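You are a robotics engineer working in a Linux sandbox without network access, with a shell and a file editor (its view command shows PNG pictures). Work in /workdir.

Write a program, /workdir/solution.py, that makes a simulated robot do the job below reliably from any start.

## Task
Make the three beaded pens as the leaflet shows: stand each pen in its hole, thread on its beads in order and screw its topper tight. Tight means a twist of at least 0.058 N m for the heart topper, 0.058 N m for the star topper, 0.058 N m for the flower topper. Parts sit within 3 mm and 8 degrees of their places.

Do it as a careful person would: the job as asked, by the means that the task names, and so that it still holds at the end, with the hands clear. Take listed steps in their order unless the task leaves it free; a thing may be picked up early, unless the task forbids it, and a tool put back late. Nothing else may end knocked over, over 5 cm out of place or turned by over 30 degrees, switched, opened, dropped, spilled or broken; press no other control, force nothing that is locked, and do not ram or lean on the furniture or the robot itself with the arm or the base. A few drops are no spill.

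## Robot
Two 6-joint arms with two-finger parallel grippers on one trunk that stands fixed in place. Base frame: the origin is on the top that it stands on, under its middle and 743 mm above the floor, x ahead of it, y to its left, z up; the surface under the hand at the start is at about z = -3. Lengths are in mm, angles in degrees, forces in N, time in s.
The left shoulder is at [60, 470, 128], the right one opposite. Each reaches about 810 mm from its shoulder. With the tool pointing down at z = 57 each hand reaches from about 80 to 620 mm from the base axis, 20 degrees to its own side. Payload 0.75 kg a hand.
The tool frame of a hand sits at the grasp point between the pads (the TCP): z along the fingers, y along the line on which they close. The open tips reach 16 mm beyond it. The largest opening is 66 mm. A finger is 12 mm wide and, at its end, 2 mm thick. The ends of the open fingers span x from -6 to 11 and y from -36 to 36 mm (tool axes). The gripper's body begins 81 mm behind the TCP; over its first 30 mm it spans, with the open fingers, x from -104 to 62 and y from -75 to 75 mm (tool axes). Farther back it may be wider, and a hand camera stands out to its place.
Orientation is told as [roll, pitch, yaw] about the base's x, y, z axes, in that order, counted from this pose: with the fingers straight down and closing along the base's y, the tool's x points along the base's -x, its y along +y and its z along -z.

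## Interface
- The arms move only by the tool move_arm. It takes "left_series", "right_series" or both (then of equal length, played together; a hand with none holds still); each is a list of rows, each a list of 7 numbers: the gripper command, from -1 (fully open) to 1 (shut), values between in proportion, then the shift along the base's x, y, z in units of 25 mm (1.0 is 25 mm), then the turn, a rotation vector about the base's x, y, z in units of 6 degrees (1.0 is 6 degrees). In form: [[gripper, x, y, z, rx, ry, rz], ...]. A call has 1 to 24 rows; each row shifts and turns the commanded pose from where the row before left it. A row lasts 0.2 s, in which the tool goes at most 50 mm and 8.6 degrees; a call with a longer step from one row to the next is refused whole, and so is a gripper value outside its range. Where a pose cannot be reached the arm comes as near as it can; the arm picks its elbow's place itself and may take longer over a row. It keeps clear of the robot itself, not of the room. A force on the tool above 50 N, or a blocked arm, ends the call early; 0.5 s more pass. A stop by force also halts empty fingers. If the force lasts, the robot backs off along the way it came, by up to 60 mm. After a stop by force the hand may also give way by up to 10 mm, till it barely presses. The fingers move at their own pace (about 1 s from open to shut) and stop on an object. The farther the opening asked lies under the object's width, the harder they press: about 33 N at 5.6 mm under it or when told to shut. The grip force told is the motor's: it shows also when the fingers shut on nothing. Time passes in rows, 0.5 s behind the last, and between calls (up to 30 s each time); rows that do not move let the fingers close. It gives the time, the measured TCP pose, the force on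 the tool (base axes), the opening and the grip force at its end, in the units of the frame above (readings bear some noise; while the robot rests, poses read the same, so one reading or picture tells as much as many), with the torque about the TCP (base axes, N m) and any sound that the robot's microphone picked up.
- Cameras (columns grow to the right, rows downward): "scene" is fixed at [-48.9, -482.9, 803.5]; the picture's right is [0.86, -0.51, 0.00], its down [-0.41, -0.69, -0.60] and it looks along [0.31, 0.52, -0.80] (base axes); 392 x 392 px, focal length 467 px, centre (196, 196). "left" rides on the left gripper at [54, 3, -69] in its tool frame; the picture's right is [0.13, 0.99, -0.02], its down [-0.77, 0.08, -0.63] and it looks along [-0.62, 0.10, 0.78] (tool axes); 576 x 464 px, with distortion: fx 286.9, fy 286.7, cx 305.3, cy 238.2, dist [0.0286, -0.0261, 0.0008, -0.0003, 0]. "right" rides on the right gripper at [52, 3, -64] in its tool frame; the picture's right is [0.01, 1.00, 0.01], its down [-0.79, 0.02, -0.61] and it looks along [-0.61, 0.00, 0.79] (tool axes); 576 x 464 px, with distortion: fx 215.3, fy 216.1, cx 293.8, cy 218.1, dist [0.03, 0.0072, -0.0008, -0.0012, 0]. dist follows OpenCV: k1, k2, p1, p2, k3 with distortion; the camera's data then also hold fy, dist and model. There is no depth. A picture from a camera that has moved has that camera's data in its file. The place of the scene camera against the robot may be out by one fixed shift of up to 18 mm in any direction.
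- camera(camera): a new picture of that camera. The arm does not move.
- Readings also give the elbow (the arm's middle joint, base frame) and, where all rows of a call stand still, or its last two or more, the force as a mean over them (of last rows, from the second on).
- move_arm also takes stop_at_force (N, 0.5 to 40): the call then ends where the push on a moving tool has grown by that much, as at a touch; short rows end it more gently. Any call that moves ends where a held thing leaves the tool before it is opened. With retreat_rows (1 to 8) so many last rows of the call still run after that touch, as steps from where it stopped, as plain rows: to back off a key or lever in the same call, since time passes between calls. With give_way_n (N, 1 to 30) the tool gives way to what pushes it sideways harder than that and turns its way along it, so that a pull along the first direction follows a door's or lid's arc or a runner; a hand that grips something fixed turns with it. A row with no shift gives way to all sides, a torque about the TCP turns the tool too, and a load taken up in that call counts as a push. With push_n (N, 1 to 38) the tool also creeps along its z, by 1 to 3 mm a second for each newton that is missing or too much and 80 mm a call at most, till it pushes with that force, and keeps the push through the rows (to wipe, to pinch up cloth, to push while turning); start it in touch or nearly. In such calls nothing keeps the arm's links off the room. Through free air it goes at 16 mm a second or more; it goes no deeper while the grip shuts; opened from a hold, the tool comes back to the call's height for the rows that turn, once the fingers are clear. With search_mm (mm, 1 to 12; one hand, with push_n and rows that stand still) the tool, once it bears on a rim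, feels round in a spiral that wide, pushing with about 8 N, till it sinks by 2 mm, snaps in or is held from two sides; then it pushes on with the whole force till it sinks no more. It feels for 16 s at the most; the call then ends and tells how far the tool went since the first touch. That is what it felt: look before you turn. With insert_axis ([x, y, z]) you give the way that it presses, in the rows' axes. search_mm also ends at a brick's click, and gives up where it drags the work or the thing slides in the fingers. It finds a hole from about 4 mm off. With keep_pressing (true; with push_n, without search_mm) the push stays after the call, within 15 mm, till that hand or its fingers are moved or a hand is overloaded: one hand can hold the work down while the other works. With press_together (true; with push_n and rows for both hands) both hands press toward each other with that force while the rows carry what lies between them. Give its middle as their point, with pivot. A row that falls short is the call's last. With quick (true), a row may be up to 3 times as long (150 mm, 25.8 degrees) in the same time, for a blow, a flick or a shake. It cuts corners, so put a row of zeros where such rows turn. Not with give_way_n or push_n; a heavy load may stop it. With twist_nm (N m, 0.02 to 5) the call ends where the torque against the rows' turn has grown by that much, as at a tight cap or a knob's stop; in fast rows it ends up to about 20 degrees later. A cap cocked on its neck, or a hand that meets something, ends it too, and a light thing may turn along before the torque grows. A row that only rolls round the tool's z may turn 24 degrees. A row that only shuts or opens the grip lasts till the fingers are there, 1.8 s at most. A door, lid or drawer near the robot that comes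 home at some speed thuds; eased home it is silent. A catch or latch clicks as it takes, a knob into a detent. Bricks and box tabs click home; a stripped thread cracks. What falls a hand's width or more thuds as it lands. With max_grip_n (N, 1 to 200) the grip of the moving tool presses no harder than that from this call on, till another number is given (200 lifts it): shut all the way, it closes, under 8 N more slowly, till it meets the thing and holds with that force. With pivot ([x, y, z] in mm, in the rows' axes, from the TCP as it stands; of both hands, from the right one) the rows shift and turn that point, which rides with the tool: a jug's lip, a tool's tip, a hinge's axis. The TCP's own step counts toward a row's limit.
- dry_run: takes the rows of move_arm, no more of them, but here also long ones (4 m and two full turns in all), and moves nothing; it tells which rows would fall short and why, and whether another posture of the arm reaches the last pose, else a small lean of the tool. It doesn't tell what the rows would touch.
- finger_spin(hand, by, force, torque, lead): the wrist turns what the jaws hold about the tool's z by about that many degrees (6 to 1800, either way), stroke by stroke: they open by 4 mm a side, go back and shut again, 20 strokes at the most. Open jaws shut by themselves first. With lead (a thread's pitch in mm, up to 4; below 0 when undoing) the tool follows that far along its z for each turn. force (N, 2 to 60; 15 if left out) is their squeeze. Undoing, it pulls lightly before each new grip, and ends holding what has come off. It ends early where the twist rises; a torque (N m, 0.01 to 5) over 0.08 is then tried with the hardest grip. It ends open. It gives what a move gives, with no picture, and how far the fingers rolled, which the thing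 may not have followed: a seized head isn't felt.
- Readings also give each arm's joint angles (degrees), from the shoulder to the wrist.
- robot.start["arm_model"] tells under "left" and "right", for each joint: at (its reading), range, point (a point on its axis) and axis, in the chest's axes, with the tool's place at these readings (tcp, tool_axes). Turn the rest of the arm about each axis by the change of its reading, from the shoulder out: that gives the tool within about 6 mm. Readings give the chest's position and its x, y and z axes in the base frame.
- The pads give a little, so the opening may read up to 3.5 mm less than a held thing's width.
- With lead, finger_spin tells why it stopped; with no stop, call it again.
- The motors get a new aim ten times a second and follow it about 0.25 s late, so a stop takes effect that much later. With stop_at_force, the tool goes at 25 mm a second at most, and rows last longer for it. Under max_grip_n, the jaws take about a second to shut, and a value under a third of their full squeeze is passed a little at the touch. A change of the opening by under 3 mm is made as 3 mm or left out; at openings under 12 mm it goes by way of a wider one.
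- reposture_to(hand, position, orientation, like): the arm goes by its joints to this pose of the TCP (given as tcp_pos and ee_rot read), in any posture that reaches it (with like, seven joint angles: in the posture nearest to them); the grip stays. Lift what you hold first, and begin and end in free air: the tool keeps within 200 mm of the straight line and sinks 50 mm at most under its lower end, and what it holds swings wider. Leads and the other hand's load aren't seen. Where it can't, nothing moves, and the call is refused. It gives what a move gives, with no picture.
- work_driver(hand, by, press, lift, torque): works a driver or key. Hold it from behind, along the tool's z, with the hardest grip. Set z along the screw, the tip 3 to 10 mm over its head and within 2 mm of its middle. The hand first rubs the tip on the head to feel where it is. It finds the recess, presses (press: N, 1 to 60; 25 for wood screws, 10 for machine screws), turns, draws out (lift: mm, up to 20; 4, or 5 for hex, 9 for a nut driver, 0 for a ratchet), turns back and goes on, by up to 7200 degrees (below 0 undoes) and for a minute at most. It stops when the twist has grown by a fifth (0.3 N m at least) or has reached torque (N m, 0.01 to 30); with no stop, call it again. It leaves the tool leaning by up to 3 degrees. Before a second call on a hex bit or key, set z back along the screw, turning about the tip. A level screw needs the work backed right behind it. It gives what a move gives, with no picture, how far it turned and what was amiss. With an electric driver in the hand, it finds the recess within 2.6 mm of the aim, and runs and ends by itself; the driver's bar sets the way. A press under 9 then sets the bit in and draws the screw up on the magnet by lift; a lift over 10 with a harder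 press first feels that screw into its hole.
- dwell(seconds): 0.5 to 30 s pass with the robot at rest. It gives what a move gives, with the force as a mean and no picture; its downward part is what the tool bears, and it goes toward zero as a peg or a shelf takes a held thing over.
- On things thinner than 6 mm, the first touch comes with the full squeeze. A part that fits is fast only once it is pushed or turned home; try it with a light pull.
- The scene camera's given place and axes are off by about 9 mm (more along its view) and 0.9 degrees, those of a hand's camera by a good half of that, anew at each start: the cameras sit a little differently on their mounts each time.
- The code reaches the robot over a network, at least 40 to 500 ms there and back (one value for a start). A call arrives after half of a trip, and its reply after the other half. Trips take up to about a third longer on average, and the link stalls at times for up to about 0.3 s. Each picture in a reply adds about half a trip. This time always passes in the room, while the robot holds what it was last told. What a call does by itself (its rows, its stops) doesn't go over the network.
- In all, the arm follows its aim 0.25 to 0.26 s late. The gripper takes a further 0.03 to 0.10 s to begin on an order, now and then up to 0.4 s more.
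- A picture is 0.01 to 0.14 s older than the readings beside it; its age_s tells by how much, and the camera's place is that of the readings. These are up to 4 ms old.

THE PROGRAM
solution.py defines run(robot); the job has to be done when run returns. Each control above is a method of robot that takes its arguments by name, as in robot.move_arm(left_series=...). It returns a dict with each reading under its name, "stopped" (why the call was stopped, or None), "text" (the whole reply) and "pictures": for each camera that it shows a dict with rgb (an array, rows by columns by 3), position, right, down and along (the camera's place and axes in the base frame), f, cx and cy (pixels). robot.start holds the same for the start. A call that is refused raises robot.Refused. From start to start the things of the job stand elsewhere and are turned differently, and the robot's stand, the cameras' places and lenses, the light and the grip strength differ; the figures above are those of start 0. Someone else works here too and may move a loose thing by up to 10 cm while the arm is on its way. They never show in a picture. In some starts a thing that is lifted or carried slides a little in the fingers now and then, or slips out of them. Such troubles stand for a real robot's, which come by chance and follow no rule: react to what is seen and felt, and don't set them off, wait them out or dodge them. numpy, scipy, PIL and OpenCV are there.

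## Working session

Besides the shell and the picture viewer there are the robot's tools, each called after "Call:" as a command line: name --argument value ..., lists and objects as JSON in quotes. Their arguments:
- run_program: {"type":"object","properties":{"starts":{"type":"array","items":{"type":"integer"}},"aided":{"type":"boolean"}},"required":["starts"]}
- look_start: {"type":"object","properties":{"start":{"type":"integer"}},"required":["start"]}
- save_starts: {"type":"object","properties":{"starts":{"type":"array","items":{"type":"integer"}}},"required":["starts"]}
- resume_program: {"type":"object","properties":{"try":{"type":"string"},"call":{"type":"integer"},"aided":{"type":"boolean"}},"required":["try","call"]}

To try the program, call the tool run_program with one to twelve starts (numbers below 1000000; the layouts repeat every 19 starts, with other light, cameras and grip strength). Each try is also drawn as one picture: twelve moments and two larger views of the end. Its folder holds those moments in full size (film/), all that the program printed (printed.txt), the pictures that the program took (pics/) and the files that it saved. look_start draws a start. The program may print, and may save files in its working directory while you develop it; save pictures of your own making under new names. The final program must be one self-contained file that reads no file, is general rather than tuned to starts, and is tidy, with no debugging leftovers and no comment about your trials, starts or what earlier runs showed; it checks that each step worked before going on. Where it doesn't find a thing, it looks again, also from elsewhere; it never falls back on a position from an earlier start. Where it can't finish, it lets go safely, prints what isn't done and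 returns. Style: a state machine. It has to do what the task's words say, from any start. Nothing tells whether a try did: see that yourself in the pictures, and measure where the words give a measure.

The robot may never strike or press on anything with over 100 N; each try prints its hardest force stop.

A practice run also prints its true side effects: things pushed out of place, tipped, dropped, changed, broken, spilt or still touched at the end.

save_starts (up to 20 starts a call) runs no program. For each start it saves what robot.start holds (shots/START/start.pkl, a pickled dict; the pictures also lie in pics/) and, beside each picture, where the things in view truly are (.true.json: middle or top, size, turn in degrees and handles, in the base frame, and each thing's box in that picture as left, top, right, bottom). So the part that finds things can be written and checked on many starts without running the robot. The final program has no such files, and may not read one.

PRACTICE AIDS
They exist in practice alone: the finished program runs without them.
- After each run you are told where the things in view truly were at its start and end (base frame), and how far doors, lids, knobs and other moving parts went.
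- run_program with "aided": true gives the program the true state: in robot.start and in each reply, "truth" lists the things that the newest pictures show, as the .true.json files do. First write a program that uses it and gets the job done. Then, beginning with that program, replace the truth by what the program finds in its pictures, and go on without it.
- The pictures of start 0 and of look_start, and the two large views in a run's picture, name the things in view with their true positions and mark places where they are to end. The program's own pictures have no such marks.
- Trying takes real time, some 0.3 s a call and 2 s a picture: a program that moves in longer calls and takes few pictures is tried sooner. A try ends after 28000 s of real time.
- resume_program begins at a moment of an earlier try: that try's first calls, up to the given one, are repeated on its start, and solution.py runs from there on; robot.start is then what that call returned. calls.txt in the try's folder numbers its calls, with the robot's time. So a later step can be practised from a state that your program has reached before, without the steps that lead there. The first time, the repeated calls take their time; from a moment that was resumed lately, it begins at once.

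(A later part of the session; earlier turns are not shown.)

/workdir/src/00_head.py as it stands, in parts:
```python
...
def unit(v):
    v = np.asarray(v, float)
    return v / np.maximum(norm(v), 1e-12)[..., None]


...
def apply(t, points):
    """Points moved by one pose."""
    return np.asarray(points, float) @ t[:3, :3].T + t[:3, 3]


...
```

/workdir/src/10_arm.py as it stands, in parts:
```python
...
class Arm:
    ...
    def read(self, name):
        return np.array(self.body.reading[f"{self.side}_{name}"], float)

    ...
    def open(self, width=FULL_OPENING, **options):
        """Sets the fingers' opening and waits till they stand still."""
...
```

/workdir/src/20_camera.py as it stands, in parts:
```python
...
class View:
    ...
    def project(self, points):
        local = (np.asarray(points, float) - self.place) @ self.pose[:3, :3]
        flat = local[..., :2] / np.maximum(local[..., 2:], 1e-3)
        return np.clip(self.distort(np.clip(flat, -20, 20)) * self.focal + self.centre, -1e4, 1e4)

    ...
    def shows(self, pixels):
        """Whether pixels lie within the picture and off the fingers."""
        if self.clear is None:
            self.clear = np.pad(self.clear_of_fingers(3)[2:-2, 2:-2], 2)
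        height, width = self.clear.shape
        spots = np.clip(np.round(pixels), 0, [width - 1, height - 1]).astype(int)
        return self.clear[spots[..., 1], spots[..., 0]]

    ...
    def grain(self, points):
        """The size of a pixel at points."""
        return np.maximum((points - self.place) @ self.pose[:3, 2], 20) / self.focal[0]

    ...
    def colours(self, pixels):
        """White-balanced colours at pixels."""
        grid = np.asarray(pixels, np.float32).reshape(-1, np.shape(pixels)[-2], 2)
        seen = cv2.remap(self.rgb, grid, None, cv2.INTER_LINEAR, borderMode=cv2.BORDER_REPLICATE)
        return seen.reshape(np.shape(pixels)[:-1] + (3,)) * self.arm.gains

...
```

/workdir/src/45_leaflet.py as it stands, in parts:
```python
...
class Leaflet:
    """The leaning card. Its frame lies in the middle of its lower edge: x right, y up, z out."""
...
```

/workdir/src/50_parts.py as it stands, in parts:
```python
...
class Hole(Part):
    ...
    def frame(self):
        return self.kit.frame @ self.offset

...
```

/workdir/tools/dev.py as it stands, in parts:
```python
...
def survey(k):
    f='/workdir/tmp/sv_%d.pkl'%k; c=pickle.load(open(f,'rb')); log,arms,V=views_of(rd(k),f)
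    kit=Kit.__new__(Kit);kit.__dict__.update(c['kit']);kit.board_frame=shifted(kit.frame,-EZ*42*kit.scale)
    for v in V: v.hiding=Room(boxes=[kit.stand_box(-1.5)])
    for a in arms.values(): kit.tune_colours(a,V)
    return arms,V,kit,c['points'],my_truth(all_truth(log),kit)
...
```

```bash
cd /workdir && cat src/65_scene.py src/70_plan.py; cat tools/dev.py; cat tools/t_plan.py; cat tools/par.sh
```

```text
# --------------------------------------------------------------------------- the work place

def cheapest(bounds, extra, limit=1200):
    """The index of the least of bounds + extra(indices) and that sum; extra is worked out only as needed."""
    order = np.argsort(bounds)[:limit]
    order = order[np.isfinite(bounds[order])]
    best, least = None, np.inf
    for first in range(0, len(order), 20):
        some = order[first:first + 20]
        if bounds[some[0]] >= least:
            break
        costs = bounds[some] + extra(some)
        if costs.min() < least:
            best, least = some[costs.argmin()], costs.min()
    return best, least


def crowding(gaps, least, ample):
    """A cost that grows as gaps fall under ample, and is infinite under least."""
    return np.where(gaps < least, np.inf, 2.5 * np.maximum(ample - gaps, 0) / (ample - least))


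def elevation(directions):
    return np.arcsin(unit(directions)[..., 2])


class Scene:
    """All that is known of the work place, with the moves and looks that keep clear of it."""

    def __init__(self, arms, kit, leaflet, heaps):
        self.arms, self.kit, self.leaflet, self.parts = arms, kit, leaflet, []
        feet = [pose(place=arm.links.shoulder * [1, 1, 0]) for arm in arms]
        self.boxes = [leaflet.box()] + [(foot, half) for foot in feet for half in FOOT_BOXES]
        self.balls = [TRUNK_BALLS, heaps] + [moved_balls(foot, FOOT_BALLS) for foot in feet]

    def other(self, arm):
        return self.arms[1 - self.arms.index(arm)]

    def nearest_first(self, point):
        return sorted(self.arms, key=lambda arm: norm(arm.links.shoulder - point))

    @staticmethod
    def carried(arm):
        """Balls round a hand and its load, in the tool frame."""
        hand = hand_balls(arm.opening)
        return np.r_[hand, arm.load.balls(arm.hold)] if arm.load else hand

    def part_balls(self, without=(), wobble=0.0):
        held = [arm.load for arm in self.arms]
        return [part.balls() + [0, 0, 0, wobble * bool(part.fitted_in)] for part in self.parts
                if part.frame is not None and part not in held and part not in without]

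    def ground(self):
        return Room(self.kit.table, [self.kit.board_box()])

    def room(self, without=(), more=(), ground=True):
        """Everything but the arms and some parts; more is a list of further balls."""
        boxes = self.boxes + [self.kit.stand_box()] + [self.kit.board_box()] * ground
        return Room(self.kit.table if ground else -np.inf, boxes, [*self.balls, *self.part_balls(without, 3), *more])

    def beside(self, arm, margin=8):
        """Balls round the other arm."""
        other = self.other(arm)
        return arm_balls(other, other.joints, self.carried(other)) + [0, 0, 0, margin]

    def go(self, arm, goal, without=()):
        """Takes an arm to a posture by a free way."""
        if not np.isfinite(goal).all():
            raise Setback(f"the {arm.side} arm cannot reach there")
        arm.move(self.room(without, [self.beside(arm)]).route(arm, goal, self.carried(arm)))
        if not arm.aim_known:
            arm.set_aim(goal)

    def park(self, arm):
        if np.abs(arm.joints - arm.rest).max() > 5 * DEG:
            self.go(arm, arm.rest)

    def screens(self, arm):
        """What may block an arm's view."""
        other = self.other(arm)
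        return Room(boxes=[self.kit.stand_box(-1.5), self.leaflet.box()],
                    balls=[TRUNK_BALLS - [0, 0, 0, 8], arm_balls(other, other.joints, hand_balls(other.opening))])

    def look(self, arm):
        view = arm.look()
        view.hiding = self.screens(arm)
        return view

    def vantage(self, arm, points, wish, distances, without=()):
        """The posture from which an arm best sees some points, and its cost.

        wish gives the cost of each direction from the points to the camera.
        """
        headings, pitches, sights, distance = np.array(list(itertools.product(
            np.arange(0, 360, 15) * DEG, np.arange(-36, 61, 12) * DEG, np.array([14, 30]) * DEG, distances))).T
        axes = tool_axes(headings, pitches)
        toward = -(axes @ about(1, -sights))[..., 2]
        eyes = points.mean(0) + toward * distance[:, None]
        q = arm.solve(pose(axes, eyes - axes @ arm.eye[:3, 3]))
        room, screens = self.room(more=[self.beside(arm, 15)]), self.screens(arm)
        parts, hand = Room(balls=self.part_balls(without) + self.balls[1:2]), hand_balls(FULL_OPENING)

        def hindrance(some):
            hidden = np.array([np.mean(screens.hides(eye, points) | parts.hides(eye, points)) for eye in eyes[some]])
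            return crowding(room.clearance(arm_balls(arm, q[some], hand)), 12, 24) + np.where(hidden > 0.6, np.inf, 8 * hidden)

        travel = np.nan_to_num(np.abs(q - arm.joints).max(-1))
        best, cost = cheapest(0.6 * arm.strain(q) + 0.3 * travel + wish(toward) + (distance - distances[0]) / 60, hindrance)
        return (None if best is None else q[best]), cost

    def watch(self, arms, points, wish, distances=(150, 185, 225, 290), without=()):
        """A view of some points from the best vantage of any of some free arms, or None."""
        arm, (q, _) = min(((arm, self.vantage(arm, points, wish, distances, without)) for arm in arms),
                          key=lambda choice: choice[1][1])
        if q is None:
            return None
        self.go(arm, q)
        if arm.opening < FULL_OPENING - 8:
            arm.open()
        return self.look(arm)


def from_new_side(views, point, rise=50 * DEG):
    """A wish for a camera at an elevation, and away from where some views have seen a point from."""
    def wish(toward):
        same = sum(np.exp(-(angle_between(toward, view.place - point) / (40 * DEG)) ** 2) for view in views)
        return 3 * np.abs(elevation(toward) - rise) + 4 * same
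    return wish


# --------------------------------------------------------------------------- choosing grasps

HOVER = 38.0        # height from which a hand comes down on a part, and to which it lifts it
BACK_OFF = 42.0     # how far a hand draws back along its fingers from a standing pen


def drawn_back(tools, by=BACK_OFF):
    return tools @ pose(place=-by * EZ)


class Grasp(NamedTuple):
    arm: Arm
    frame: np.ndarray       # the part's frame
    hold: np.ndarray        # the same in the tool frame
    width: float
    opening: float
    cost: float

    @property
    def tool(self):
        return self.frame @ inverse(self.hold)


class Planner:
    """Chooses arms and poses."""

    def __init__(self, scene):
        self.scene = scene

    def pinches(self, hold, opening):
        """Tool poses for a hold, raised a little where the fingertips would touch the surface, with their costs."""
        closings = np.r_[hold.closings, -hold.closings]
        down, pitches = unit(across(-EZ, closings)), np.arange(-56, 57, 7) * DEG
        axes = (np.stack([np.cross(closings, down), closings, down], -1)[:, None] @ about(1, pitches)).reshape(-1, 3, 3)
        tools = pose(axes, hold.point - axes @ PINCH)
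        tips = moved_balls(tools, hand_balls(opening)[hand_balls(opening)[:, 2] > 0])
        lift = np.maximum(np.max(self.scene.kit.floor(tips[..., :3]) + 1.8 + tips[..., 3] - tips[..., 2], -1), 0)
        costs = (np.tile(hold.costs, 2)[:, None] + 0.5 * pitches ** 2).ravel() + 0.2 * lift
        return shifted(tools, lift[:, None] * EZ)[lift < 4.6], costs[lift < 4.6]

    def grasps(self, arm, part, pin_balls=(), failed=()):
        """The ways in which an arm can take a part, one for each way that it then sits in the fingers."""
        ground, room, found = self.scene.ground(), self.scene.room([part], pin_balls, False), []
        for hold, (slack, price) in itertools.product(part.holds(), ((16, 0), (8, 0.8))):
            tools, costs = self.pinches(hold, hold.width + slack)
            q, above = arm.solve(tools), arm.solve(shifted(tools, HOVER * EZ))
            costs = costs + price + 0.6 * np.maximum(arm.strain(q), arm.strain(above))
            costs += sum(2 * np.exp(-(norm(tools[:, :3, 1:3].reshape(-1, 6) - tool[:3, 1:3].ravel()) / 0.4) ** 2)
                         + np.abs(tools[:, :3, 1] @ tool[:3, 1]) ** 8 for tool in failed)
            some = np.flatnonzero(np.isfinite(costs) & (np.abs(q - above).max(-1) < 0.8))
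            balls = arm_balls(arm, q[some], hand_balls(hold.width + slack))
            clear = ground.clearance(balls + [0, 0, 0, 0.15] * balls[..., 3:]) > 1
            some, balls = some[clear], balls[clear]
            gaps = np.minimum(room.clearance(balls), room.clearance(balls + [0, 0, HOVER / 2, 0]))
            for tool, cost in zip(tools[some], costs[some] + crowding(gaps, 0.3, 6)):
                found += [Grasp(arm, frame, inverse(tool) @ frame, hold.width, hold.width + slack, cost)
                          for frame in part.ways_up() if np.isfinite(cost)]
        found.sort(key=lambda grasp: -grasp.cost)
        return list({tuple(np.round(np.r_[grasp.hold[:3, 2] * 9, grasp.hold[:3, 3] / 8])): grasp for grasp in found}.values())

    def placing(self, arm, part, seat, grasps):
        """The grasp that best brings a part onto its seat, the tool's pose as it meets the seat, and the cost."""
        if not grasps:
            return None, None, np.inf
        frames = pose(about(2, np.arange(0, 360, 10) * DEG), seat.at(seat.MOUTH) - EZ * part.ENTRY * part.scale)
        tools = (frames @ inverse(np.array([grasp.hold for grasp in grasps]))[:, None]).reshape(-1, 4, 4)
        deep = shifted(tools, -part.PUSHED * EZ)
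        q = np.array([arm.solve(poses) for poses in (shifted(tools, 25 * EZ), deep, drawn_back(deep))])
        costs = np.repeat([grasp.cost for grasp in grasps], len(frames)) + arm.strain(q).max(0)
        sight = elevation(tools[:, :3, :3] @ (arm.eye[:3, 3] - PINCH))
        costs += 1.5 * np.maximum(np.abs(sight - 20 * DEG) - 15 * DEG, 0)
        room, own = self.scene.room([part, seat]), Room(balls=self.scene.part_balls([part]))

        def hindrance(some):
            hand = hand_balls(max(grasps[k // len(frames)].width for k in some) + 14)
            balls = arm_balls(arm, q[:, some], hand)
            return (crowding(room.clearance(balls).min(0), 2, 12) + np.where(own.clearance(balls).min(0) < 2, np.inf, 0)
                    + np.where(np.ptp(q[:, some], axis=0).max(-1) > 0.8, np.inf, 0))

        best, cost = cheapest(costs, hindrance)
        return (None, None, cost) if best is None else (grasps[best // len(frames)], tools[best], cost)

    def direct(self, part, seat, pin_balls=(), failed=()):
        """The best grasp that takes a part straight to its seat, or None, and its cost."""
        choices = [self.placing(arm, part, seat, self.grasps(arm, part, pin_balls, failed)) for arm in self.scene.arms]
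        return min(choices, key=lambda choice: choice[2])[::2]

    def resting_places(self, part, toward):
        """Sets of frames, each turned round one spot, in which a part can be set down; the handiest spots first."""
        kit, room = self.scene.kit, self.scene.room([part], ground=False)
        spots = np.array(list(itertools.product(range(110, 480, 15), range(-390, 391, 15), [0.0])))
        spots[:, 2] = kit.floor(spots)
        level = np.all(kit.floor(spots[:, None] + 28 * ring(8)) == spots[:, 2:], 1) & (spots[:, 2] < kit.top)
        costs = (np.abs(norm(spots - toward.links.shoulder) - 370) + 0.15 * norm(spots - part.middle)
                 + 3 * np.maximum(70 - room.free(spots), 0) + np.where(level, 0, np.inf))
        axes = about(2, np.arange(0, 360, 30) * DEG) @ part.laid_flat()
        frames = pose(axes, -axes[..., 2] * part.MIDDLE * part.scale)
        frames = shifted(frames, -EZ * np.min(part.balls(frames[0]) @ [0, 0, 1, -1]))
        while np.isfinite(costs.min()):
            spot = spots[costs.argmin()]
            balls = part.balls(shifted(frames, spot))
            free = (room.clearance(balls) > 8) & np.all(kit.floor(balls[..., :3]) == spot[2], -1)
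            costs[norm(spots - spot) < (60 if free.any() else 1)] = np.inf
            if free.any():
                yield shifted(frames[free], spot)

    def setting_down(self, part, grasps, frame):
        """Of one arm's grasps the best one to set a part down in a frame, and its cost."""
        arm, room, ground = grasps[0].arm, self.scene.room([part], ground=False), self.scene.ground()
        tools = frame @ inverse(np.array([grasp.hold for grasp in grasps]))
        q = arm.solve(np.array([tools, shifted(tools, HOVER * EZ)]))

        def hindrance(some):
            balls = arm_balls(arm, q[0, some], hand_balls(grasps[0].width + 14))
            return crowding(room.clearance(balls), 1, 8) + np.where(ground.clearance(balls) < 0, np.inf, 0)

        best, cost = cheapest(np.array([grasp.cost for grasp in grasps]) + 0.6 * arm.strain(q).max(0), hindrance)
        return (None if best is None else grasps[best]), cost

    def detour(self, part, seat, grasps_by_arm):
        """A grasp, and a frame in which to set a part down so that it can then be taken straight to its seat."""
        lying, best = part.frame, (None, None, np.inf)
        places = self.resting_places(part, self.scene.nearest_first(seat.middle)[0])
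        try:
            for tried, frames in enumerate(list(itertools.islice(places, 8))):
                for frame, grasps in itertools.product(frames, filter(None, grasps_by_arm)):
                    grasp, cost = self.setting_down(part, grasps, frame)
                    if cost < best[2]:
                        part.frame = frame
                        best = min(best, (grasp, frame, cost + self.direct(part, seat)[1]), key=lambda way: way[2])
                if best[2] < 6 + 2 * tried:
                    break
        finally:
            part.frame = lying
        return best[:2]

    @staticmethod
    def over(arm, topper):
        """The posture in which an arm holds a topper's faces from above with most wrist roll ahead, or None."""
        point = topper.at(topper.MIDDLE)
        square = topper.frame[:3, :3] @ about(2, [0, np.pi]) @ TOOL_DOWN
        hinge = np.cross(EZ, unit(across(arm.links.shoulder - point, EZ)))
        for tilt in np.arange(0, 8, 0.5) * DEG:
            axes = turn(hinge * tilt) @ square
            q = arm.solve(pose(axes, point - axes[..., 2] * PINCH[2]))
            q = q[q[:, 2] > arm.links.crank + 14 * DEG]
            if len(q):
                return q[np.argmin(q[:, 5] * arm.links.signs[5])]
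        return None

    def screwing(self, pen, topper):
        """The arm that is to turn a topper, and the pose in which the other holds the pen's barrel."""
        headings, pitches, rolls, heights = np.array(list(itertools.product(
            np.arange(0, 360, 10) * DEG, np.arange(54, 97, 7) * DEG, (0, np.pi), (20, 28)))).T
        axes = tool_axes(headings, pitches) @ about(2, rolls)
        tools = pose(axes, pen.at(Hole.DEPTH + heights[:, None]) - axes @ (PINCH - 3 * EZ))
        for turner in self.scene.nearest_first(topper.middle):
            above, holder = self.over(turner, topper), self.scene.other(turner)
            if above is None:
                continue
            swept = arm_balls(turner, above + np.outer(np.arange(0, 360, 30) * DEG, np.eye(6)[5]), hand_balls(46))
            room = self.scene.room([pen], [swept[swept[..., 3] > 8] + [0, 0, 0, 6]])
            q = holder.solve(np.array([tools, drawn_back(tools)]))
            steady = np.where(np.ptp(q, axis=0).max(-1) < 0.6, 0, np.inf)
            best, _ = cheapest(0.6 * holder.strain(q).max(0) + steady, lambda some: crowding(
                room.clearance(arm_balls(holder, q[:, some], hand_balls(34))).min(0), 1, 10))
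            if best is not None:
                return turner, tools[best]
        raise Setback(f"the hands find no room to tighten the {topper}")

"""offline helpers: loads src/*.py into this namespace"""
import glob,pickle,sys,time,os,json
for _f in sorted(glob.glob('/workdir/src/*.py')): exec(compile(open(_f).read(),_f,'exec'))
np.set_printoptions(suppress=True,linewidth=200,precision=2)
class FakeRobot:
    def __init__(s,start): s.start=start
def views_of(run,cal=None):
    """all hand views of a logged run, calibrated with the run's cal.pkl"""
    log=pickle.load(open(run+'/log.pkl','rb'))
    cal=cal or run+'/cal.pkl'
    c=pickle.load(open(cal,'rb')) if os.path.exists(cal) else None
    body=Body(FakeRobot(c['start'] if c else log[0][2])); arms=dict(zip(SIDES,body.arms)); V=[]
    if c:
        for h in SIDES: arms[h].offsets,arms[h].mount,arms[h].base=(c[h]+(np.eye(4),))[:3]
    for n,kw,d,note in log:
        if 'left_tcp_pos' in d: body.reading=d
        if n=='camera' and kw['camera']!='scene':
            v=View(d['pictures'][kw['camera']],arms[kw['camera']]); v.note=note; v.truth=d.get('truth'); v.reading=body.reading; V.append(v)
    return log,arms,V
def sheet(ims,cols,name='/workdir/tmp/m.png',scale=1):
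    ims=[cv2.resize(i if i.ndim==3 else np.dstack([i]*3),None,fx=scale,fy=scale,interpolation=cv2.INTER_CUBIC if scale>=1 else cv2.INTER_AREA) for i in ims]
    H=max(i.shape[0] for i in ims);W=max(i.shape[1] for i in ims)
    M=np.zeros((-(-len(ims)//cols)*H,cols*W,3),np.uint8)
    for k,i in enumerate(ims): M[k//cols*H:k//cols*H+i.shape[0],k%cols*W:k%cols*W+i.shape[1]]=i
    cv2.imwrite(name,M[:,:,::-1])
def ortho(v,origin,ex,ey,w,h,res):
    """picture resampled on a plane; origin at the middle, ex to the right, ey down"""
    a,b=np.meshgrid((np.arange(int(w/res))+.5)*res-w/2,(np.arange(int(h/res))+.5)*res-h/2)
    px=v.project(np.asarray(origin)+a[...,None]*np.asarray(ex)+b[...,None]*np.asarray(ey)).astype(np.float32)
    return cv2.remap(v.rgb,px[...,0],px[...,1],cv2.INTER_CUBIC)
def grid(im,w,h,res,step,x0=0,y0=0,sx=1,sy=1):
    im=im.copy();o=im.copy()
    for t in np.arange(-(w/2//step)*step,w/2,step):
        u=int((t+w/2)/res);cv2.line(o,(u,0),(u,im.shape[0]),(0,255,255),1);cv2.putText(im,'%g'%(x0+sx*t),(u+1,10),0,0.33,(255,255,0))
    for t in np.arange(-(h/2//step)*step,h/2,step):
        u=int((t+h/2)/res);cv2.line(o,(0,u),(im.shape[1],u),(0,255,255),1);cv2.putText(im,'%g'%(y0+sy*t),(0,u-1),0,0.33,(255,255,0))
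    return cv2.addWeighted(im,.78,o,.22,0)
def rd(k): return '/workdir/runs/%s_start%d'%('010' if k<10 else '011',k)
def all_truth(log):
    out=[]
    for n,kw,d,note in log:
        for t in d.get('truth') or []:
            if not any(o['name']==t['name'] and norm(np.subtract(o['centre'],t['centre']))<4 for o in out): out.append(t)
    return out
def survey(k):
    f='/workdir/tmp/sv_%d.pkl'%k; c=pickle.load(open(f,'rb')); log,arms,V=views_of(rd(k),f)
    kit=Kit.__new__(Kit);kit.__dict__.update(c['kit']);kit.board_frame=shifted(kit.frame,-EZ*42*kit.scale)
    for v in V: v.hiding=Room(boxes=[kit.stand_box(-1.5)])
    for a in arms.values(): kit.tune_colours(a,V)
    return arms,V,kit,c['points'],my_truth(all_truth(log),kit)
def my_truth(T,kit):
    st=[t for t in T if t['name']=='pen stand'][0]; d=kit.frame[:3,3]-[*st['centre'][:2],(st['centre'][2]+21*kit.scale+st['foot_top_z'][1]+st['foot_top_z'][0]+42*kit.scale)/3]
    return [dict(t,centre=np.array(t['centre'])+d) for t in T if 'centre' in t]
def draw(v,outl,size=70,zoom=3,centre=None,show=True):
    """zoomed crop with outline points"""
    ok=outl.seen&v.sees(outl.points);px=v.project(outl.points);c=px[outl.seen].mean(0) if centre is None else v.project(centre)
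    M=np.array([[-zoom,0,c[0]*zoom+size*zoom/2],[0,-zoom,c[1]*zoom+size*zoom/2]])
    im=cv2.warpAffine((v.rgb*v.arm.gains*230).clip(0,255).astype(np.uint8),M,(int(size*zoom),)*2,flags=cv2.INTER_CUBIC)
    if show:
        for p in px[ok]@M[:,:2].T+M[:,2]: cv2.circle(im,(int(p[0]*16),int(p[1]*16)),16,(0,255,0),-1,cv2.LINE_AA,4)
    return im
def label(im,t): cv2.putText(im,t,(2,12),0,.42,(0,0,0),3);cv2.putText(im,t,(2,12),0,.42,(255,255,0),1);return im

def fake_pose(a,q,opening=66):
    r=dict(a.body.reading); o=q-a.offsets; t=a.links.forward(o); h=a.side
    r.update({h+'_tcp_pos':t[:3,3],h+'_ee_rot':Rotation.from_matrix(t[:3,:3]@TOOL_DOWN).as_euler('xyz',degrees=True),h+'_joint angles':np.insert(np.degrees(o),2,0),h+'_gripper_width':opening}); a.body.reading=r
def scene_of(k):
    arms,V,kit,P,T=survey(k); d=pickle.load(open('/workdir/tmp/parts_%d.pkl'%k,'rb'))
    sc=Scene(list(arms.values()),kit,Leaflet(P,kit),d['clutter'])
    for kind,c,f in d['parts']:
        p=globals()[kind](c,kit.scale); p.frame=f; sc.parts.append(p)
        if kind=='Pen': sc.balls.append(p.cradle_balls())
    for a in arms.values(): fake_pose(a,a.rest)
    return sc,d['recipe'],V,T
exec(open('/workdir/tools/dev.py').read())
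for k in map(int,sys.argv[2:]):
    sc,rec,V,T=scene_of(k); pl=Planner(sc); out=[]; t0=time.time(); used=[]
    def get(kind,c):
        p=[p for p in sc.parts if isinstance(p,kind) and p.colour==c and p not in used][0]; used.append(p); return p
    pens=[get(Pen,r[0]) for r in rec]
    for lev in range(5):
        for h in ((2,1,0) if lev==0 else (0,1,2)):
            pen=pens[h]; part=pen if lev==0 else get(Bead if lev<4 else Topper,rec[h][lev]); seat=Hole(sc.kit,h) if lev==0 else pen
            g,c=pl.direct(part,seat)
            o='%s%.1f'%(g.arm.side[0] if g else '**',c)
            if lev<4: o=''
            if c>6:
                t1=time.time();g,f=pl.detour(part,seat,[pl.grasps(a,part) for a in sc.arms]); o+='[%s %.0fs]'%(g and '%s %.1f %s'%(g.arm.side,g.cost,f[:3,3].round()),time.time()-t1)
            if 0: o+='(%s h%d at %s ax %s)'%(part,h,part.middle.round(),part.axis.round(1))
            out.append(o); part.fitted_in=seat
            if lev==0: pen.put(shifted(seat.frame,-36*EZ*pen.scale))
            elif lev<4: pen.beads.append(part); pen.put(pen.frame)
            else:
                part.frame=pen.riding(138)
                try:
                    tu,tl=pl.screwing(pen,part); q=sc.other(tu).solve(tl); out.append('<%s p%.0f %s t%.1f>'%(tu.side[0],90+elevation(tl[:3,2])/DEG,(q[3:]/DEG).round().astype(int),90+elevation(tu.forward(pl.over(tu,part))[:3,2])/DEG))
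                except Setback as e: out.append('**SCREW')
    print(k,'%.0fs'%(time.time()-t0),' '.join(out),flush=True)
#!/bin/bash
# par.sh script : runs it on all 19 layouts in two processes
cd /workdir; export OMP_NUM_THREADS=1 OPENBLAS_NUM_THREADS=1
(python3 $1 tmp/m.png 0 1 2 3 4 5 6 7 8 9 > tmp/p1.txt 2>&1 & python3 $1 tmp/m2.png 10 11 12 13 14 15 16 17 18 > tmp/p2.txt 2>&1; wait); cat tmp/p1.txt tmp/p2.txt
```

```bash
cd /workdir && cat exp/survey.py exp/proxy.py; ls exp tools runs tmp | head -150
```

```text
def cof(s,m):
    g=cv2.cvtColor(s.rgb,cv2.COLOR_RGB2GRAY)
    dark=cv2.morphologyEx((cv2.blur(g,(3,3))<60).astype(np.uint8),cv2.MORPH_OPEN,np.ones((15,15),np.uint8))
    return 1-cv2.dilate(dark,np.ones((15,15),np.uint8))
if not hasattr(View,'clear_of_fingers'): View.clear_of_fingers=cof
SURVEY=[(250,350,250,0,-10,0),(390,330,280,0,-3,0),(400,170,285,0,-5,15),(370,30,265,0,-3,30),(290,40,200,0,15,20),(290,70,200,20,50,0),(260,150,200,40,20,0),
 (200,60,210,0,-15,10),(150,220,210,-10,-18,0),(250,200,130,50,0,0),(310,200,150,90,10,0),(300,100,150,70,35,0),(330,50,140,5,30,10),(290,100,150,-25,10,15),(280,250,170,30,30,-20)]
def spot(a,x,y,z,hd,pt,ln): return a.solve(pose(tool_axes(-a.outward*hd*DEG,pt*DEG,-a.outward*ln*DEG),[x,a.outward*y,z]))
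def home(a): return spot(a,250,380,280,0,0,0)
def setup(robot):
    arms={h:Arm(robot,h) for h in SIDES}
    for a in arms.values(): a.set_aim(home(a))
    c=Calibration(list(arms.values())); robot.note='survey'
    for a in arms.values():
        for s in SURVEY:
            st=a.move([spot(a,*s)])
            if st: print('stop',s,st)
            c.add(a.look())
        a.move([home(a)])
    c.solve(); robot.note=''
    pickle.dump({'start':robot.slim(robot.start),**{h:(a.offsets,a.mount,a.base) for h,a in arms.items()}},open('cal.pkl','wb'))
    if 0: print('cal',len(c.errors),np.median(c.errors).round(2),np.sqrt(np.diag(c.spread))[:12]*np.r_[[57]*6,1,1,1,57,57,57],len(robot.log))
    return arms
def run(robot):
    robot=Proxy(robot)
    try: main(robot)
    finally: robot.save()
def thing(robot,name,near=None):
    T=[t for t in robot.truth if t['name']==name]
    return T[0] if near is None else min(T,key=lambda t:norm(np.array(t['centre'])-near))
def eye_pose(a,target,dist,heading,pitch,lean=0,off=15):
    """tool pose whose camera sees target dist away, off degrees from the tool's z"""
    R=tool_axes(heading*DEG,pitch*DEG,lean*DEG); d=R@[-np.sin(off*DEG),0,np.cos(off*DEG)]
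    return pose(R,np.asarray(target)-d*dist-R@a.eye[:3,3])
def goto(a,T,up=0,**kw):
    q=a.solve(T)
    if np.isnan(q).any(): print('unreachable',T[:3,3]); return False
    via=[a.solve(shifted(a.tool,[0,0,up])),a.solve(shifted(T,[0,0,up]))] if up else []
    st=a.move([v for v in via if not np.isnan(v).any()]+[q],**kw)
    if st: print('stop',st)
    return True

import pickle,time,os,sys
np.set_printoptions(suppress=True,linewidth=200,precision=2)
class Proxy:
    def __init__(s,r): s.r=r; s.start=r.start; s.Refused=r.Refused; s.log=[('start',{},s.slim(r.start),'')]; s.note=''; s.truth={}; s.take(r.start)
    def slim(s,rep): return {k:v for k,v in rep.items() if k not in('left','right','scene')}
    def take(s,rep):
        if rep.get('truth'): s.truth=rep['truth']
    def __getattr__(s,n):
        def f(**kw):
            rep=getattr(s.r,n)(**kw); s.log.append((n,kw,s.slim(rep),s.note)); s.take(rep); return rep
        return f
    def save(s): pickle.dump(s.log,open('log.pkl','wb'))
exp:
base.py
e1.py
e2.py
e3.py
e4.py
e5.py
e6.py
e7.py
e8.py
e9.py
kin.py
lab.py
proxy.py
survey.py

runs:
002_start1
004_start0
005_start0
005_start10
005_start3
006_start0
007_start0
008_start0
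008_start3
009_start0
010_start0
010_start1
010_start2
010_start3
010_start4
010_start5
010_start6
010_start7
010_start8
010_start9
011_start10
011_start11
011_start12
011_start13
011_start14
011_start15
011_start16
011_start17
011_start18
012_start0
013_start0
014_start0
015_start0
016_start0
017_start0
018_start0
019_start0
020_start0

tmp:
a.py
cols.pkl
l.png
m.png
m2.png
p1.txt
p2.txt
parts_0.pkl
parts_1.pkl
parts_10.pkl
parts_11.pkl
parts_12.pkl
parts_13.pkl
parts_14.pkl
parts_15.pkl
parts_16.pkl
parts_17.pkl
parts_18.pkl
parts_2.pkl
parts_3.pkl
parts_4.pkl
parts_5.pkl
parts_6.pkl
parts_7.pkl
parts_8.pkl
parts_9.pkl
s0.png
scenes0.png
scenes1.png
sv_0.pkl
sv_1.pkl
sv_10.pkl
sv_11.pkl
sv_12.pkl
sv_13.pkl
sv_14.pkl
sv_15.pkl
sv_16.pkl
sv_17.pkl
sv_18.pkl
sv_2.pkl
sv_3.pkl
sv_4.pkl
sv_5.pkl
sv_6.pkl
sv_7.pkl
sv_8.pkl
sv_9.pkl
truths.pkl

tools:
dev.py
kinfit.py
mont.py
par.sh
prep.py
servo.py
servo2.py
sfm.py
t_find.py
t_plan.py
```

View /workdir/start0/pics/000_scene.png

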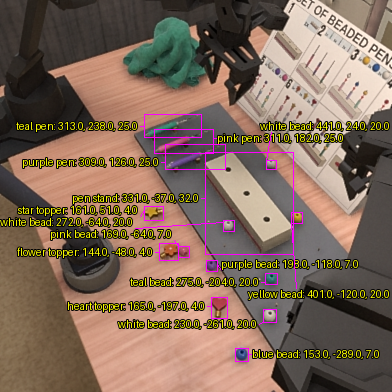

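```bash
cd /workdir && cat exp/lab.py; for f in e7 e8 e9; do echo "#### $f"; cat exp/$f.py; done; cat tools/t_find.py
```

```text
class Lab:
    """experiments with true positions"""
    def __init__(s,robot,saved=None):
        s.robot=robot
        if saved:
            c=pickle.load(open(saved,'rb')); now=robot.start; robot.start=c['start']
            s.arms={h:Arm(robot,h) for h in SIDES}
            for h,a in s.arms.items():
                a.offsets,a.mount,a.base=c[h]; a.reading=now; a.aim=a.read_pose()
            s.kit=Kit.__new__(Kit);s.kit.__dict__.update(c['kit']); P=c['points']
            pickle.dump(c,open('cal.pkl','wb'))
        s.leaflet=Leaflet(P,s.kit); s.parts=[]; s.L,s.R=s.arms['left'],s.arms['right']; s.held={}
    def room(s,arm,skip=()):
        k=s.kit;o=s.R if arm is s.L else s.L
        boxes=[(k.frame@pose(place=-EZ*50),np.r_[STAND_HALF*k.scale,50]),(k.frame@pose(place=-EZ*(50+42*k.scale)),np.r_[BOARD_HALF*k.scale,50]),s.leaflet.box()]
        return Room(k.table,boxes,[TRUNK_BALLS,arm_balls(o,o.joints,hand_balls(o.opening))]+[p.balls() for p in s.parts if p not in skip])
    def go(s,arm,T):
        q=arm.solve(T) if np.ndim(T)==2 else T
        if np.isnan(q).any(): raise Setback('unreachable')
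        h=s.held.get(arm.side);c=hand_balls(arm.opening)
        if h: c=np.r_[c,h[0].balls(h[1])]
        st=arm.move(s.room(arm,[h[0]] if h else []).route(arm,q,c))
        if st: print('stop',st)
    def say(s,arm,tag,T=None):
        print(len(s.robot.log)-1,tag,'tcp',arm.tool[:3,3],'' if T is None else 'err %s'%(arm.tool[:3,3]-T[:3,3]),'F',arm.read('force'),'M',arm.read('moment'),'w',arm.opening,arm.read('grip_force'),arm.reading.get('sound') or '',arm.reading['stopped'] or '')
    def true(s,name,near):
        T=[t for t in s.robot.truth if t['name']==name]
        if not T: print('no',name); return
        t=min(T,key=lambda t:norm(np.array(t['centre'])+s.d-near)); print('   true',name,np.array(t['centre'])+s.d,'yaw',t['yaw'],'tilt',t['tilt'],np.array(t['foot_top_z'])+s.d[2]); return t
    def watch(s,arm,target,dists=(150,180,210,250),hds=(60,50,70,40),pts=(45,35,55)):
        room=s.room(arm)
        for d in dists:
            for hd in hds:
                for pt in pts:
                    q=arm.solve(eye_pose(arm,target,d,-arm.outward*hd,pt,0,28))
                    if np.isfinite(q).all() and room.clearance(arm_balls(arm,q,hand_balls(66)))>12: s.go(arm,q); return
        print('no vantage')
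    def best(s,arm,tools,carried,skip=(),ups=(0,25)):
        room=s.room(arm,skip);sc=np.full(len(tools),1e9)
        for u in ups:
            q=arm.solve(shifted(tools,u*EZ));ok=np.isfinite(q).all(1);c=np.full(len(tools),-99.)
            c[ok]=np.minimum(room.clearance(arm_balls(arm,q[ok],carried)),6)-np.abs(q[ok,3])-.5*np.abs(q[ok,5])-3*np.maximum(1-q[ok,2],0)-3*np.maximum(.6-q[ok,4],0);sc=np.minimum(sc,c)
        print('best',sc.max().round(1),sc.argmax());return tools[sc.argmax()]
#### e7
def main(robot):
    lab=Lab(robot,'/workdir/tmp/sv_0.pkl');L,R,kit=lab.L,lab.R,lab.kit;s=kit.scale
    lab.d=kit.frame[:3,3]-[331,-37,54.4]
    for a in(L,R): a.set_aim(a.rest)
    ax=kit.frame[:3,0];hd=np.arctan2(ax[1],ax[0])
    pens={n:Pen(n,pose(np.c_[-EZ,np.cross(EZ,ax),ax],np.array(c)+lab.d-ax*71.25*s),s) for n,c in(('pink',[311,182,25]),('purple',[309,126,25]),('teal',[313,238,25]))}
    lab.parts=list(pens.values())
    print('top',kit.top,'board',kit.board)
    for n,h in(('teal',2),('purple',1),('pink',0)):
        pen=pens[n];A=tool_axes(hd,-32*DEG);gp=np.array([1.5,0,8]);T=pose(A,pen.at(54)-A@gp)
        L.open(30);pre=shifted(T,-A[:,2]*35)
        lab.go(L,pre);L.slide(T);lab.say(L,'at pen',T);L.look()
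        L.open(0,2);lab.say(L,'shut');G=inverse(L.tool)@pen.frame;G[1,3]=0;G[:3,:3]=swing(G[:3,2],across(G[:3,2],EY))@G[:3,:3];lab.held['left']=(pen,G)
        L.slide(shifted(L.tool,40*EZ));L.look();lab.true(n+' pen',0);print('   mine',apply(L.tool@G,EZ*71.25*s))
        hole=kit.hole(h);B=tool_axes(-50*DEG,58*DEG);B=swing(B@G[:3,2],EZ)@B
        def at(z): return pose(B,hole+z*EZ-B@G[:3,3])
        lab.go(R,eye_pose(R,hole+25*EZ,170,60,45,0,30))
        lab.go(L,at(25));L.slide(at(4));lab.say(L,'hover',at(4));L.look();R.look();lab.true(n+' pen',0);print('   mine',apply(L.tool@G,EZ*71.25*s))
        for z in(-10,-18,-24,-30,-36,-42):
            L.slide(at(z),3);lab.say(L,'in %d'%z,at(z))
            if L.tool[2,3]-at(z)[2,3]>8: break
        R.look();lab.true(n+' pen',0)
        L.slide(L.tool);L.open(30,2);lab.held={};pen.frame=pose(place=hole-30*EZ)
        L.slide(shifted(L.tool,-B[:,2]*40));L.look();lab.true(n+' pen',0)
        lab.go(R,R.rest)
#### e8
def main(robot):
    lab=Lab(robot,'/workdir/tmp/sv_0.pkl');L,R,kit=lab.L,lab.R,lab.kit;s=kit.scale
    lab.d=kit.frame[:3,3]-[331,-37,54.4]
    for a in(L,R): a.set_aim(a.joints)
    pen=Pen('teal',pose(place=kit.hole(2)-36*s*EZ+[.5,-1,0]),s)
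    t=Topper('heart',pose(about(2,-120*DEG),[275.2,-180.2,kit.board]),s);lab.parts=[pen,t]
    A=tool_axes(60*DEG,25*DEG);T=pose(A,t.at(17)-A@[0,0,16.3]);lab.best(R,T[None],hand_balls(30),[t])
    R.open(30);lab.go(R,shifted(T,30*EZ));R.slide(T);R.look();R.open(0,2);lab.say(R,'shut',T);G=inverse(R.tool)@t.frame;G[1,3]=0;lab.held['right']=(t,G);R.slide(shifted(R.tool,40*EZ))
    T=shifted(T,[-20,-50,-.3]);lab.go(R,shifted(T,20*EZ));R.slide(T,3);R.open(30,2);R.slide(shifted(T,30*EZ));lab.held={};t.frame=shifted(t.frame,[-20,-50,0])
    A=tool_axes(60*DEG,0);T=pose(A,t.at(16)-A@[0,0,16.3]);lab.go(R,shifted(T,30*EZ));R.slide(T);R.look();lab.true('heart topper',0);print(t.at(16.5));R.open(0,2);lab.say(R,'shut',T);G=inverse(R.tool)@t.frame;G[1,3]=0;lab.held['right']=(t,G);R.slide(shifted(R.tool,40*EZ))
    tip=np.array([330.3,-112.7,168.5])
    def at(z): return pose(A,tip+z*EZ-A@G[:3,3])
    lab.go(R,at(25));lab.watch(L,tip);R.slide(at(3));lab.say(R,'hover',at(3));L.look();R.look();lab.true('heart topper',tip);print('mine',apply(R.tool@G,16.5*s*EZ));lab.true('red bead',tip)
    for z in(-1,-3,-6,-10):
        R.slide(at(z),2);lab.say(R,'in %d'%z,at(z));L.look();lab.true('heart topper',tip)
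    R.slide(R.tool)
    for i in range(4):
        R.send([pose(about(2,-k*7.5*DEG)@R.aim[:3,:3],R.aim[:3,3]) for k in range(1,5)]);lab.say(R,'turn');L.look();lab.true('heart topper',tip);lab.true('teal pen',tip)
    for i in range(2):
        R.reading=robot.finger_spin(hand='right',by=360,force=15,torque=.07,lead=.5);print(R.reading['text'][:300].split('t:')[0],'|',R.reading['text'][-300:].split('chest axes')[-1]);lab.say(R,'spin');L.look();lab.true('heart topper',tip);lab.true('teal pen',tip);lab.true('red bead',tip)
#### e9
def main(robot):
    lab=Lab(robot,'/workdir/tmp/sv_0.pkl');L,R,kit=lab.L,lab.R,lab.kit;s=kit.scale
    lab.d=kit.frame[:3,3]-[331,-37,54.4];L.grip=1
    R.grip=0.1;R.set_aim(R.joints);c=np.array([325,-114.5,178])+lab.d
    def tr():
        R.look();t=[x for x in robot.truth if x['name']=='heart topper'][0];p=[x for x in robot.truth if x['name']=='teal pen'][0]
        print('   ',len(robot.log)-1,t['centre'],t['yaw'],p['centre'],p['yaw']);return t['yaw']
    for k in range(7):
        yaw=(tr()+10)%180-10
        T=pose(tool_axes(yaw*DEG,0),c+16.3*EZ)
        R.move([R.solve(shifted(T,25*EZ))]);R.slide(T);R.open(0,2);M=[];S=set();q=R.joints
        for i in range(12):
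            R.follow([q+np.eye(6)[5]*(2*i+j)*7.5*DEG for j in (0,1,2)]);M.append(int(round(100*R.read('moment')[2])))
            S|={(i,key,str(R.reading[key])) for key in R.reading if key[:4] not in('left','righ','ches','t','text','stop','pict','trut')}
        print(k,M,S,R.tool[:3,3],R.opening)
        R.open(30,2);R.slide(shifted(R.tool,25*EZ))
    tr()
exec(open('/workdir/tools/dev.py').read())
ims=[]
for k in map(int,sys.argv[2:]):
    arms,V,kit,P,T=survey(k); t0=time.time()
    lf=Leaflet(P,kit); rec=lf.read(V); B=clutter(kit,V)
    ch=Chart(kit,V); t1=time.time(); out=[]; parts=[]
    for part in [Pen(c,kit.scale) for c in PEN_COLOURS]+[Bead(c,kit.scale) for c in BEAD_COLOURS]+[Topper(c,kit.scale) for c in TOPPER_COLOURS]:
        ch.log=[]; part.frame=ch.find(part,Room(kit.table,[lf.box(),kit.board_box(),kit.stand_box()],[TRUNK_BALLS,B]+[p.balls() for p in parts]))
        tr=[t for t in T if t['name']==str(part)]; ok=False
        if part.frame is not None:
            parts.append(part); c=part.at({'Pen':71.25,'Bead':0,'Topper':17}[type(part).__name__]); t=min(tr,key=lambda t:norm(c-t['centre']))
            ok=norm(c-t['centre'])<5 and (isinstance(part,Bead) or t['tilt']<20 or abs((np.degrees(np.arctan2(part.axis[1],part.axis[0]))+(270 if isinstance(part,Pen) else 90)-t['yaw']+180)%360-180)<8)
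        else: t=tr[0]; part.frame=pose()
        o='%s%s %s'%(part.colour[:2],type(part).__name__[0],','.join('%.0f'%(100*g) for g in ch.log))
        if not ok:
            o='**'+o
            for v in best_views(V,t['centre'],4): ims.append(label(draw(v,part.outline(part.frame,v),*((200,1) if isinstance(part,Pen) else (66.7,3)),centre=t['centre']),'%d %s'%(k,part)))
        if not ok or len(ch.log)>1: out.append(o)
    pickle.dump({'parts':[(type(p).__name__,p.colour,p.frame) for p in parts],'clutter':B,'recipe':rec},open('/workdir/tmp/parts_%d.pkl'%k,'wb'))
    print(k,'%.0fs %.0fs'%(t1-t0,time.time()-t1),rec and '|'.join(''.join(c[:2] for c in r) for r in rec),'%.0f'%lf.mis,' '.join(out),flush=True)
if ims: sheet(ims[:54],8,sys.argv[1],0.85)
```

```bash
cd /workdir && cat > tmp/a.py <<'E'
exec(open('/workdir/tools/dev.py').read())
arms,V,kit,P,T=survey(0)
lf=Leaflet(P,kit)
best=sorted(V,key=lambda v:v.grain(apply(lf.frame,[0,150,0]))/max(v.shows(v.project(apply(lf.frame,np.array([[x,y,0] for x in (-150,0,150) for y in (30,150,250)])))).mean(),0.01))[0]
x,y=np.meshgrid(np.arange(-220,220,0.4),np.arange(320,0,-0.4))
points=apply(lf.frame,np.stack([x,y,0*x],-1))
total,w=0,1e-12
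for view in V:
    px=view.project(points); s=np.abs(unit(points-view.place)@lf.frame[:3,2])/view.grain(points)
    wt=(view.shows(px)*s**12)[...,None]; total=total+view.colours(px)/view.arm.gains*wt; w=w+wt
cv2.imwrite('tmp/m.png',(total/w)[:,:,::-1].clip(0,255).astype(np.uint8))
E
python3 tmp/a.py
```

```text
(no output)
```

View /workdir/tmp/m.png

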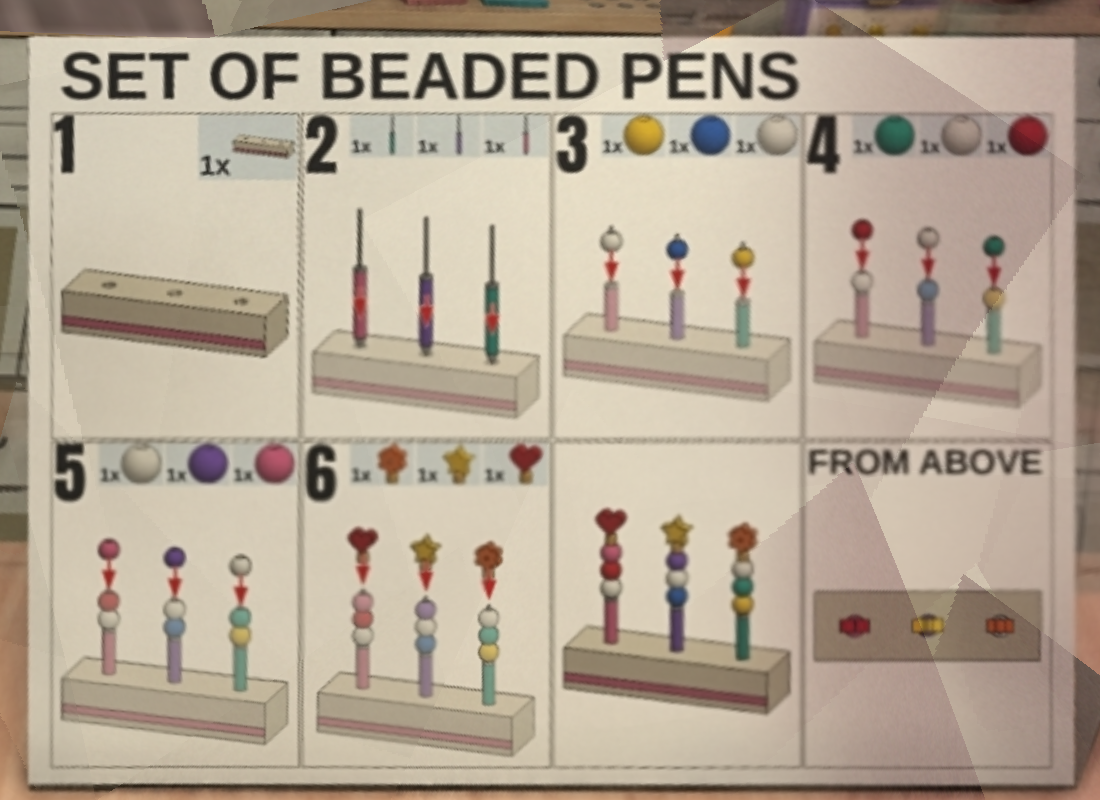

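```bash
cd /workdir && cat solution.py | tail -40; cat runs/020_start0/printed.txt | tail -30; ls runs/020_start0 shots/0 shots/0/pics; cat shots/0/pics/*scene*.true.json | head -c 1500
```

```text
        if h: c=np.r_[c,h[0].balls(h[1])]
        st=arm.move(s.room(arm,[h[0]] if h else []).route(arm,q,c))
        if st: print('stop',st)
    def say(s,arm,tag,T=None):
        print(len(s.robot.log)-1,tag,'tcp',arm.tool[:3,3],'' if T is None else 'err %s'%(arm.tool[:3,3]-T[:3,3]),'F',arm.read('force'),'M',arm.read('moment'),'w',arm.opening,arm.read('grip_force'),arm.reading.get('sound') or '',arm.reading['stopped'] or '')
    def true(s,name,near):
        T=[t for t in s.robot.truth if t['name']==name]
        if not T: print('no',name); return
        t=min(T,key=lambda t:norm(np.array(t['centre'])+s.d-near)); print('   true',name,np.array(t['centre'])+s.d,'yaw',t['yaw'],'tilt',t['tilt'],np.array(t['foot_top_z'])+s.d[2]); return t
    def watch(s,arm,target,dists=(150,180,210,250),hds=(60,50,70,40),pts=(45,35,55)):
        room=s.room(arm)
        for d in dists:
            for hd in hds:
                for pt in pts:
                    q=arm.solve(eye_pose(arm,target,d,-arm.outward*hd,pt,0,28))
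                    if np.isfinite(q).all() and room.clearance(arm_balls(arm,q,hand_balls(66)))>12: s.go(arm,q); return
        print('no vantage')
    def best(s,arm,tools,carried,skip=(),ups=(0,25)):
        room=s.room(arm,skip);sc=np.full(len(tools),1e9)
        for u in ups:
            q=arm.solve(shifted(tools,u*EZ));ok=np.isfinite(q).all(1);c=np.full(len(tools),-99.)
            c[ok]=np.minimum(room.clearance(arm_balls(arm,q[ok],carried)),6)-np.abs(q[ok,3])-.5*np.abs(q[ok,5])-3*np.maximum(1-q[ok,2],0)-3*np.maximum(.6-q[ok,4],0);sc=np.minimum(sc,c)
        print('best',sc.max().round(1),sc.argmax());return tools[sc.argmax()]
def main(robot):
    lab=Lab(robot,'/workdir/tmp/sv_0.pkl');L,R,kit=lab.L,lab.R,lab.kit;s=kit.scale
    lab.d=kit.frame[:3,3]-[331,-37,54.4];L.grip=1
    R.grip=0.1;R.set_aim(R.joints);c=np.array([325,-114.5,178])+lab.d
    def tr():
        R.look();t=[x for x in robot.truth if x['name']=='heart topper'][0];p=[x for x in robot.truth if x['name']=='teal pen'][0]
        print('   ',len(robot.log)-1,t['centre'],t['yaw'],p['centre'],p['yaw']);return t['yaw']
    for k in range(7):
        yaw=(tr()+10)%180-10
        T=pose(tool_axes(yaw*DEG,0),c+16.3*EZ)
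        R.move([R.solve(shifted(T,25*EZ))]);R.slide(T);R.open(0,2);M=[];S=set();q=R.joints
        for i in range(12):
            R.follow([q+np.eye(6)[5]*(2*i+j)*7.5*DEG for j in (0,1,2)]);M.append(int(round(100*R.read('moment')[2])))
            S|={(i,key,str(R.reading[key])) for key in R.reading if key[:4] not in('left','righ','ches','t','text','stop','pict','trut')}
        print(k,M,S,R.tool[:3,3],R.opening)
        R.open(30,2);R.slide(shifted(R.tool,25*EZ))
    tr()
    2 [326.0, -114.0, 178.0] -56.0 [327.0, -115.0, 92.0] -152.0
0 [4, 7, 4, 6, 3, 9, 7, 8, 10, 9, 15, 22] set() [ 330.3  -115.24  195.07] 11.5
    21 [328.0, -115.0, 178.0] 125.0 [328.0, -115.0, 92.0] -153.0
1 [25, 37, 35, 35, 31, 36, 31, 28, 40, 27, 37, 30] set() [ 329.42 -116.    195.35] 11.5
    40 [327.0, -114.0, 178.0] -52.0 [328.0, -115.0, 92.0] 93.0
2 [28, 38, 25, 28, 37, 25, 33, 34, 27, 36, 33, 32] set() [ 330.62 -116.42  195.06] 11.5
    59 [328.0, -115.0, 178.0] 130.0 [328.0, -116.0, 92.0] -80.0
3 [39, 34, 33, 37, 26, 35, 36, 24, 30, 32, 29, 37] set() [ 332.12 -115.53  194.61] 11.5
    78 [327.0, -113.0, 178.0] -48.0 [327.0, -115.0, 92.0] 108.0
4 [27, 21, 35, 28, 20, 29, 24, 35, 31, 19, 26, 27] set() [ 330.09 -113.91  195.69] 11.5
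    97 [327.0, -113.0, 178.0] 134.0 [327.0, -113.0, 92.0] -66.0
5 [33, 35, 26, 30, 33, 29, 16, 29, 27, 27, 31, 18] set() [ 329.98 -114.2   195.93] 11.5
    116 [327.0, -113.0, 178.0] -45.0 [327.0, -114.0, 92.0] 119.0
6 [32, 33, 18, 33, 28, 22, 35, 34, 20, 36, 24, 15] set() [ 329.92 -115.    194.25] 11.5
    135 [326.0, -113.0, 178.0] 138.0 [326.0, -114.0, 92.0] -54.0
runs/020_start0:
cal.pkl
calls.txt
film
film.png
log.pkl
pics
printed.txt
solution.py

shots/0:
pics
start.pkl

shots/0/pics:
000_left.json
000_left.png
000_left.true.json
000_right.json
000_right.png
000_right.true.json
000_scene.json
000_scene.png
000_scene.true.json
{"time_s": 0.0, "things": [{"name": "pink pen", "centre": [311.0, 182.0, 25.0], "size": [13.0, 13.0, 151.0], "yaw": -92.0, "tilt": 90, "foot_top_z": [18.0, 32.0], "box": [154, 129, 213, 153]}, {"name": "white bead", "centre": [230.0, -261.0, 20.0], "size": [20.0, 20.0, 19.0], "yaw": -2.0, "tilt": 0, "foot_top_z": [10.0, 29.0], "box": [263, 309, 276, 322]}, {"name": "red bead", "centre": [354.0, -315.0, 20.0], "size": [20.0, 20.0, 19.0], "yaw": 25.0, "tilt": 0, "foot_top_z": [10.0, 29.0]}, {"name": "pink bead", "centre": [169.0, -64.0, 7.0], "size": [20.0, 20.0, 19.0], "yaw": -93.0, "tilt": 66, "foot_top_z": [-6.0, 20.0], "box": [178, 246, 189, 257]}, {"name": "purple pen", "centre": [309.0, 126.0, 25.0], "size": [13.0, 13.0, 151.0], "yaw": -92.0, "tilt": 90, "foot_top_z": [18.0, 32.0], "box": [165, 144, 225, 169]}, {"name": "blue bead", "centre": [153.0, -289.0, 7.0], "size": [20.0, 20.0, 19.0], "yaw": -149.0, "tilt": 0, "foot_top_z": [-3.0, 16.0], "box": [235, 348, 248, 361]}, {"name": "white bead", "centre": [441.0, 24.0, 20.0], "size": [20.0, 20.0, 19.0], "yaw": 5.0, "tilt": 0, "foot_top_z": [10.0, 29.0], "box": [266, 160, 276, 169]}, {"name":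 "purple bead", "centre": [198.0, -118.0, 7.0], "size": [20.0, 20.0, 19.0], "yaw": 102.0, "tilt": 0, "foot_top_z": [-3.0, 16.0], "box": [206, 260, 217, 271]}, {"name": "teal pen", "centre": [313.0, 238.0, 25.0], "size": [13.0, 13.0, 151.0], "yaw": -92.0, "tilt": 90, "foot_top_z": [18.0, 32.0], "box": [144, 114, 201, 137]}, {"name": "y
```

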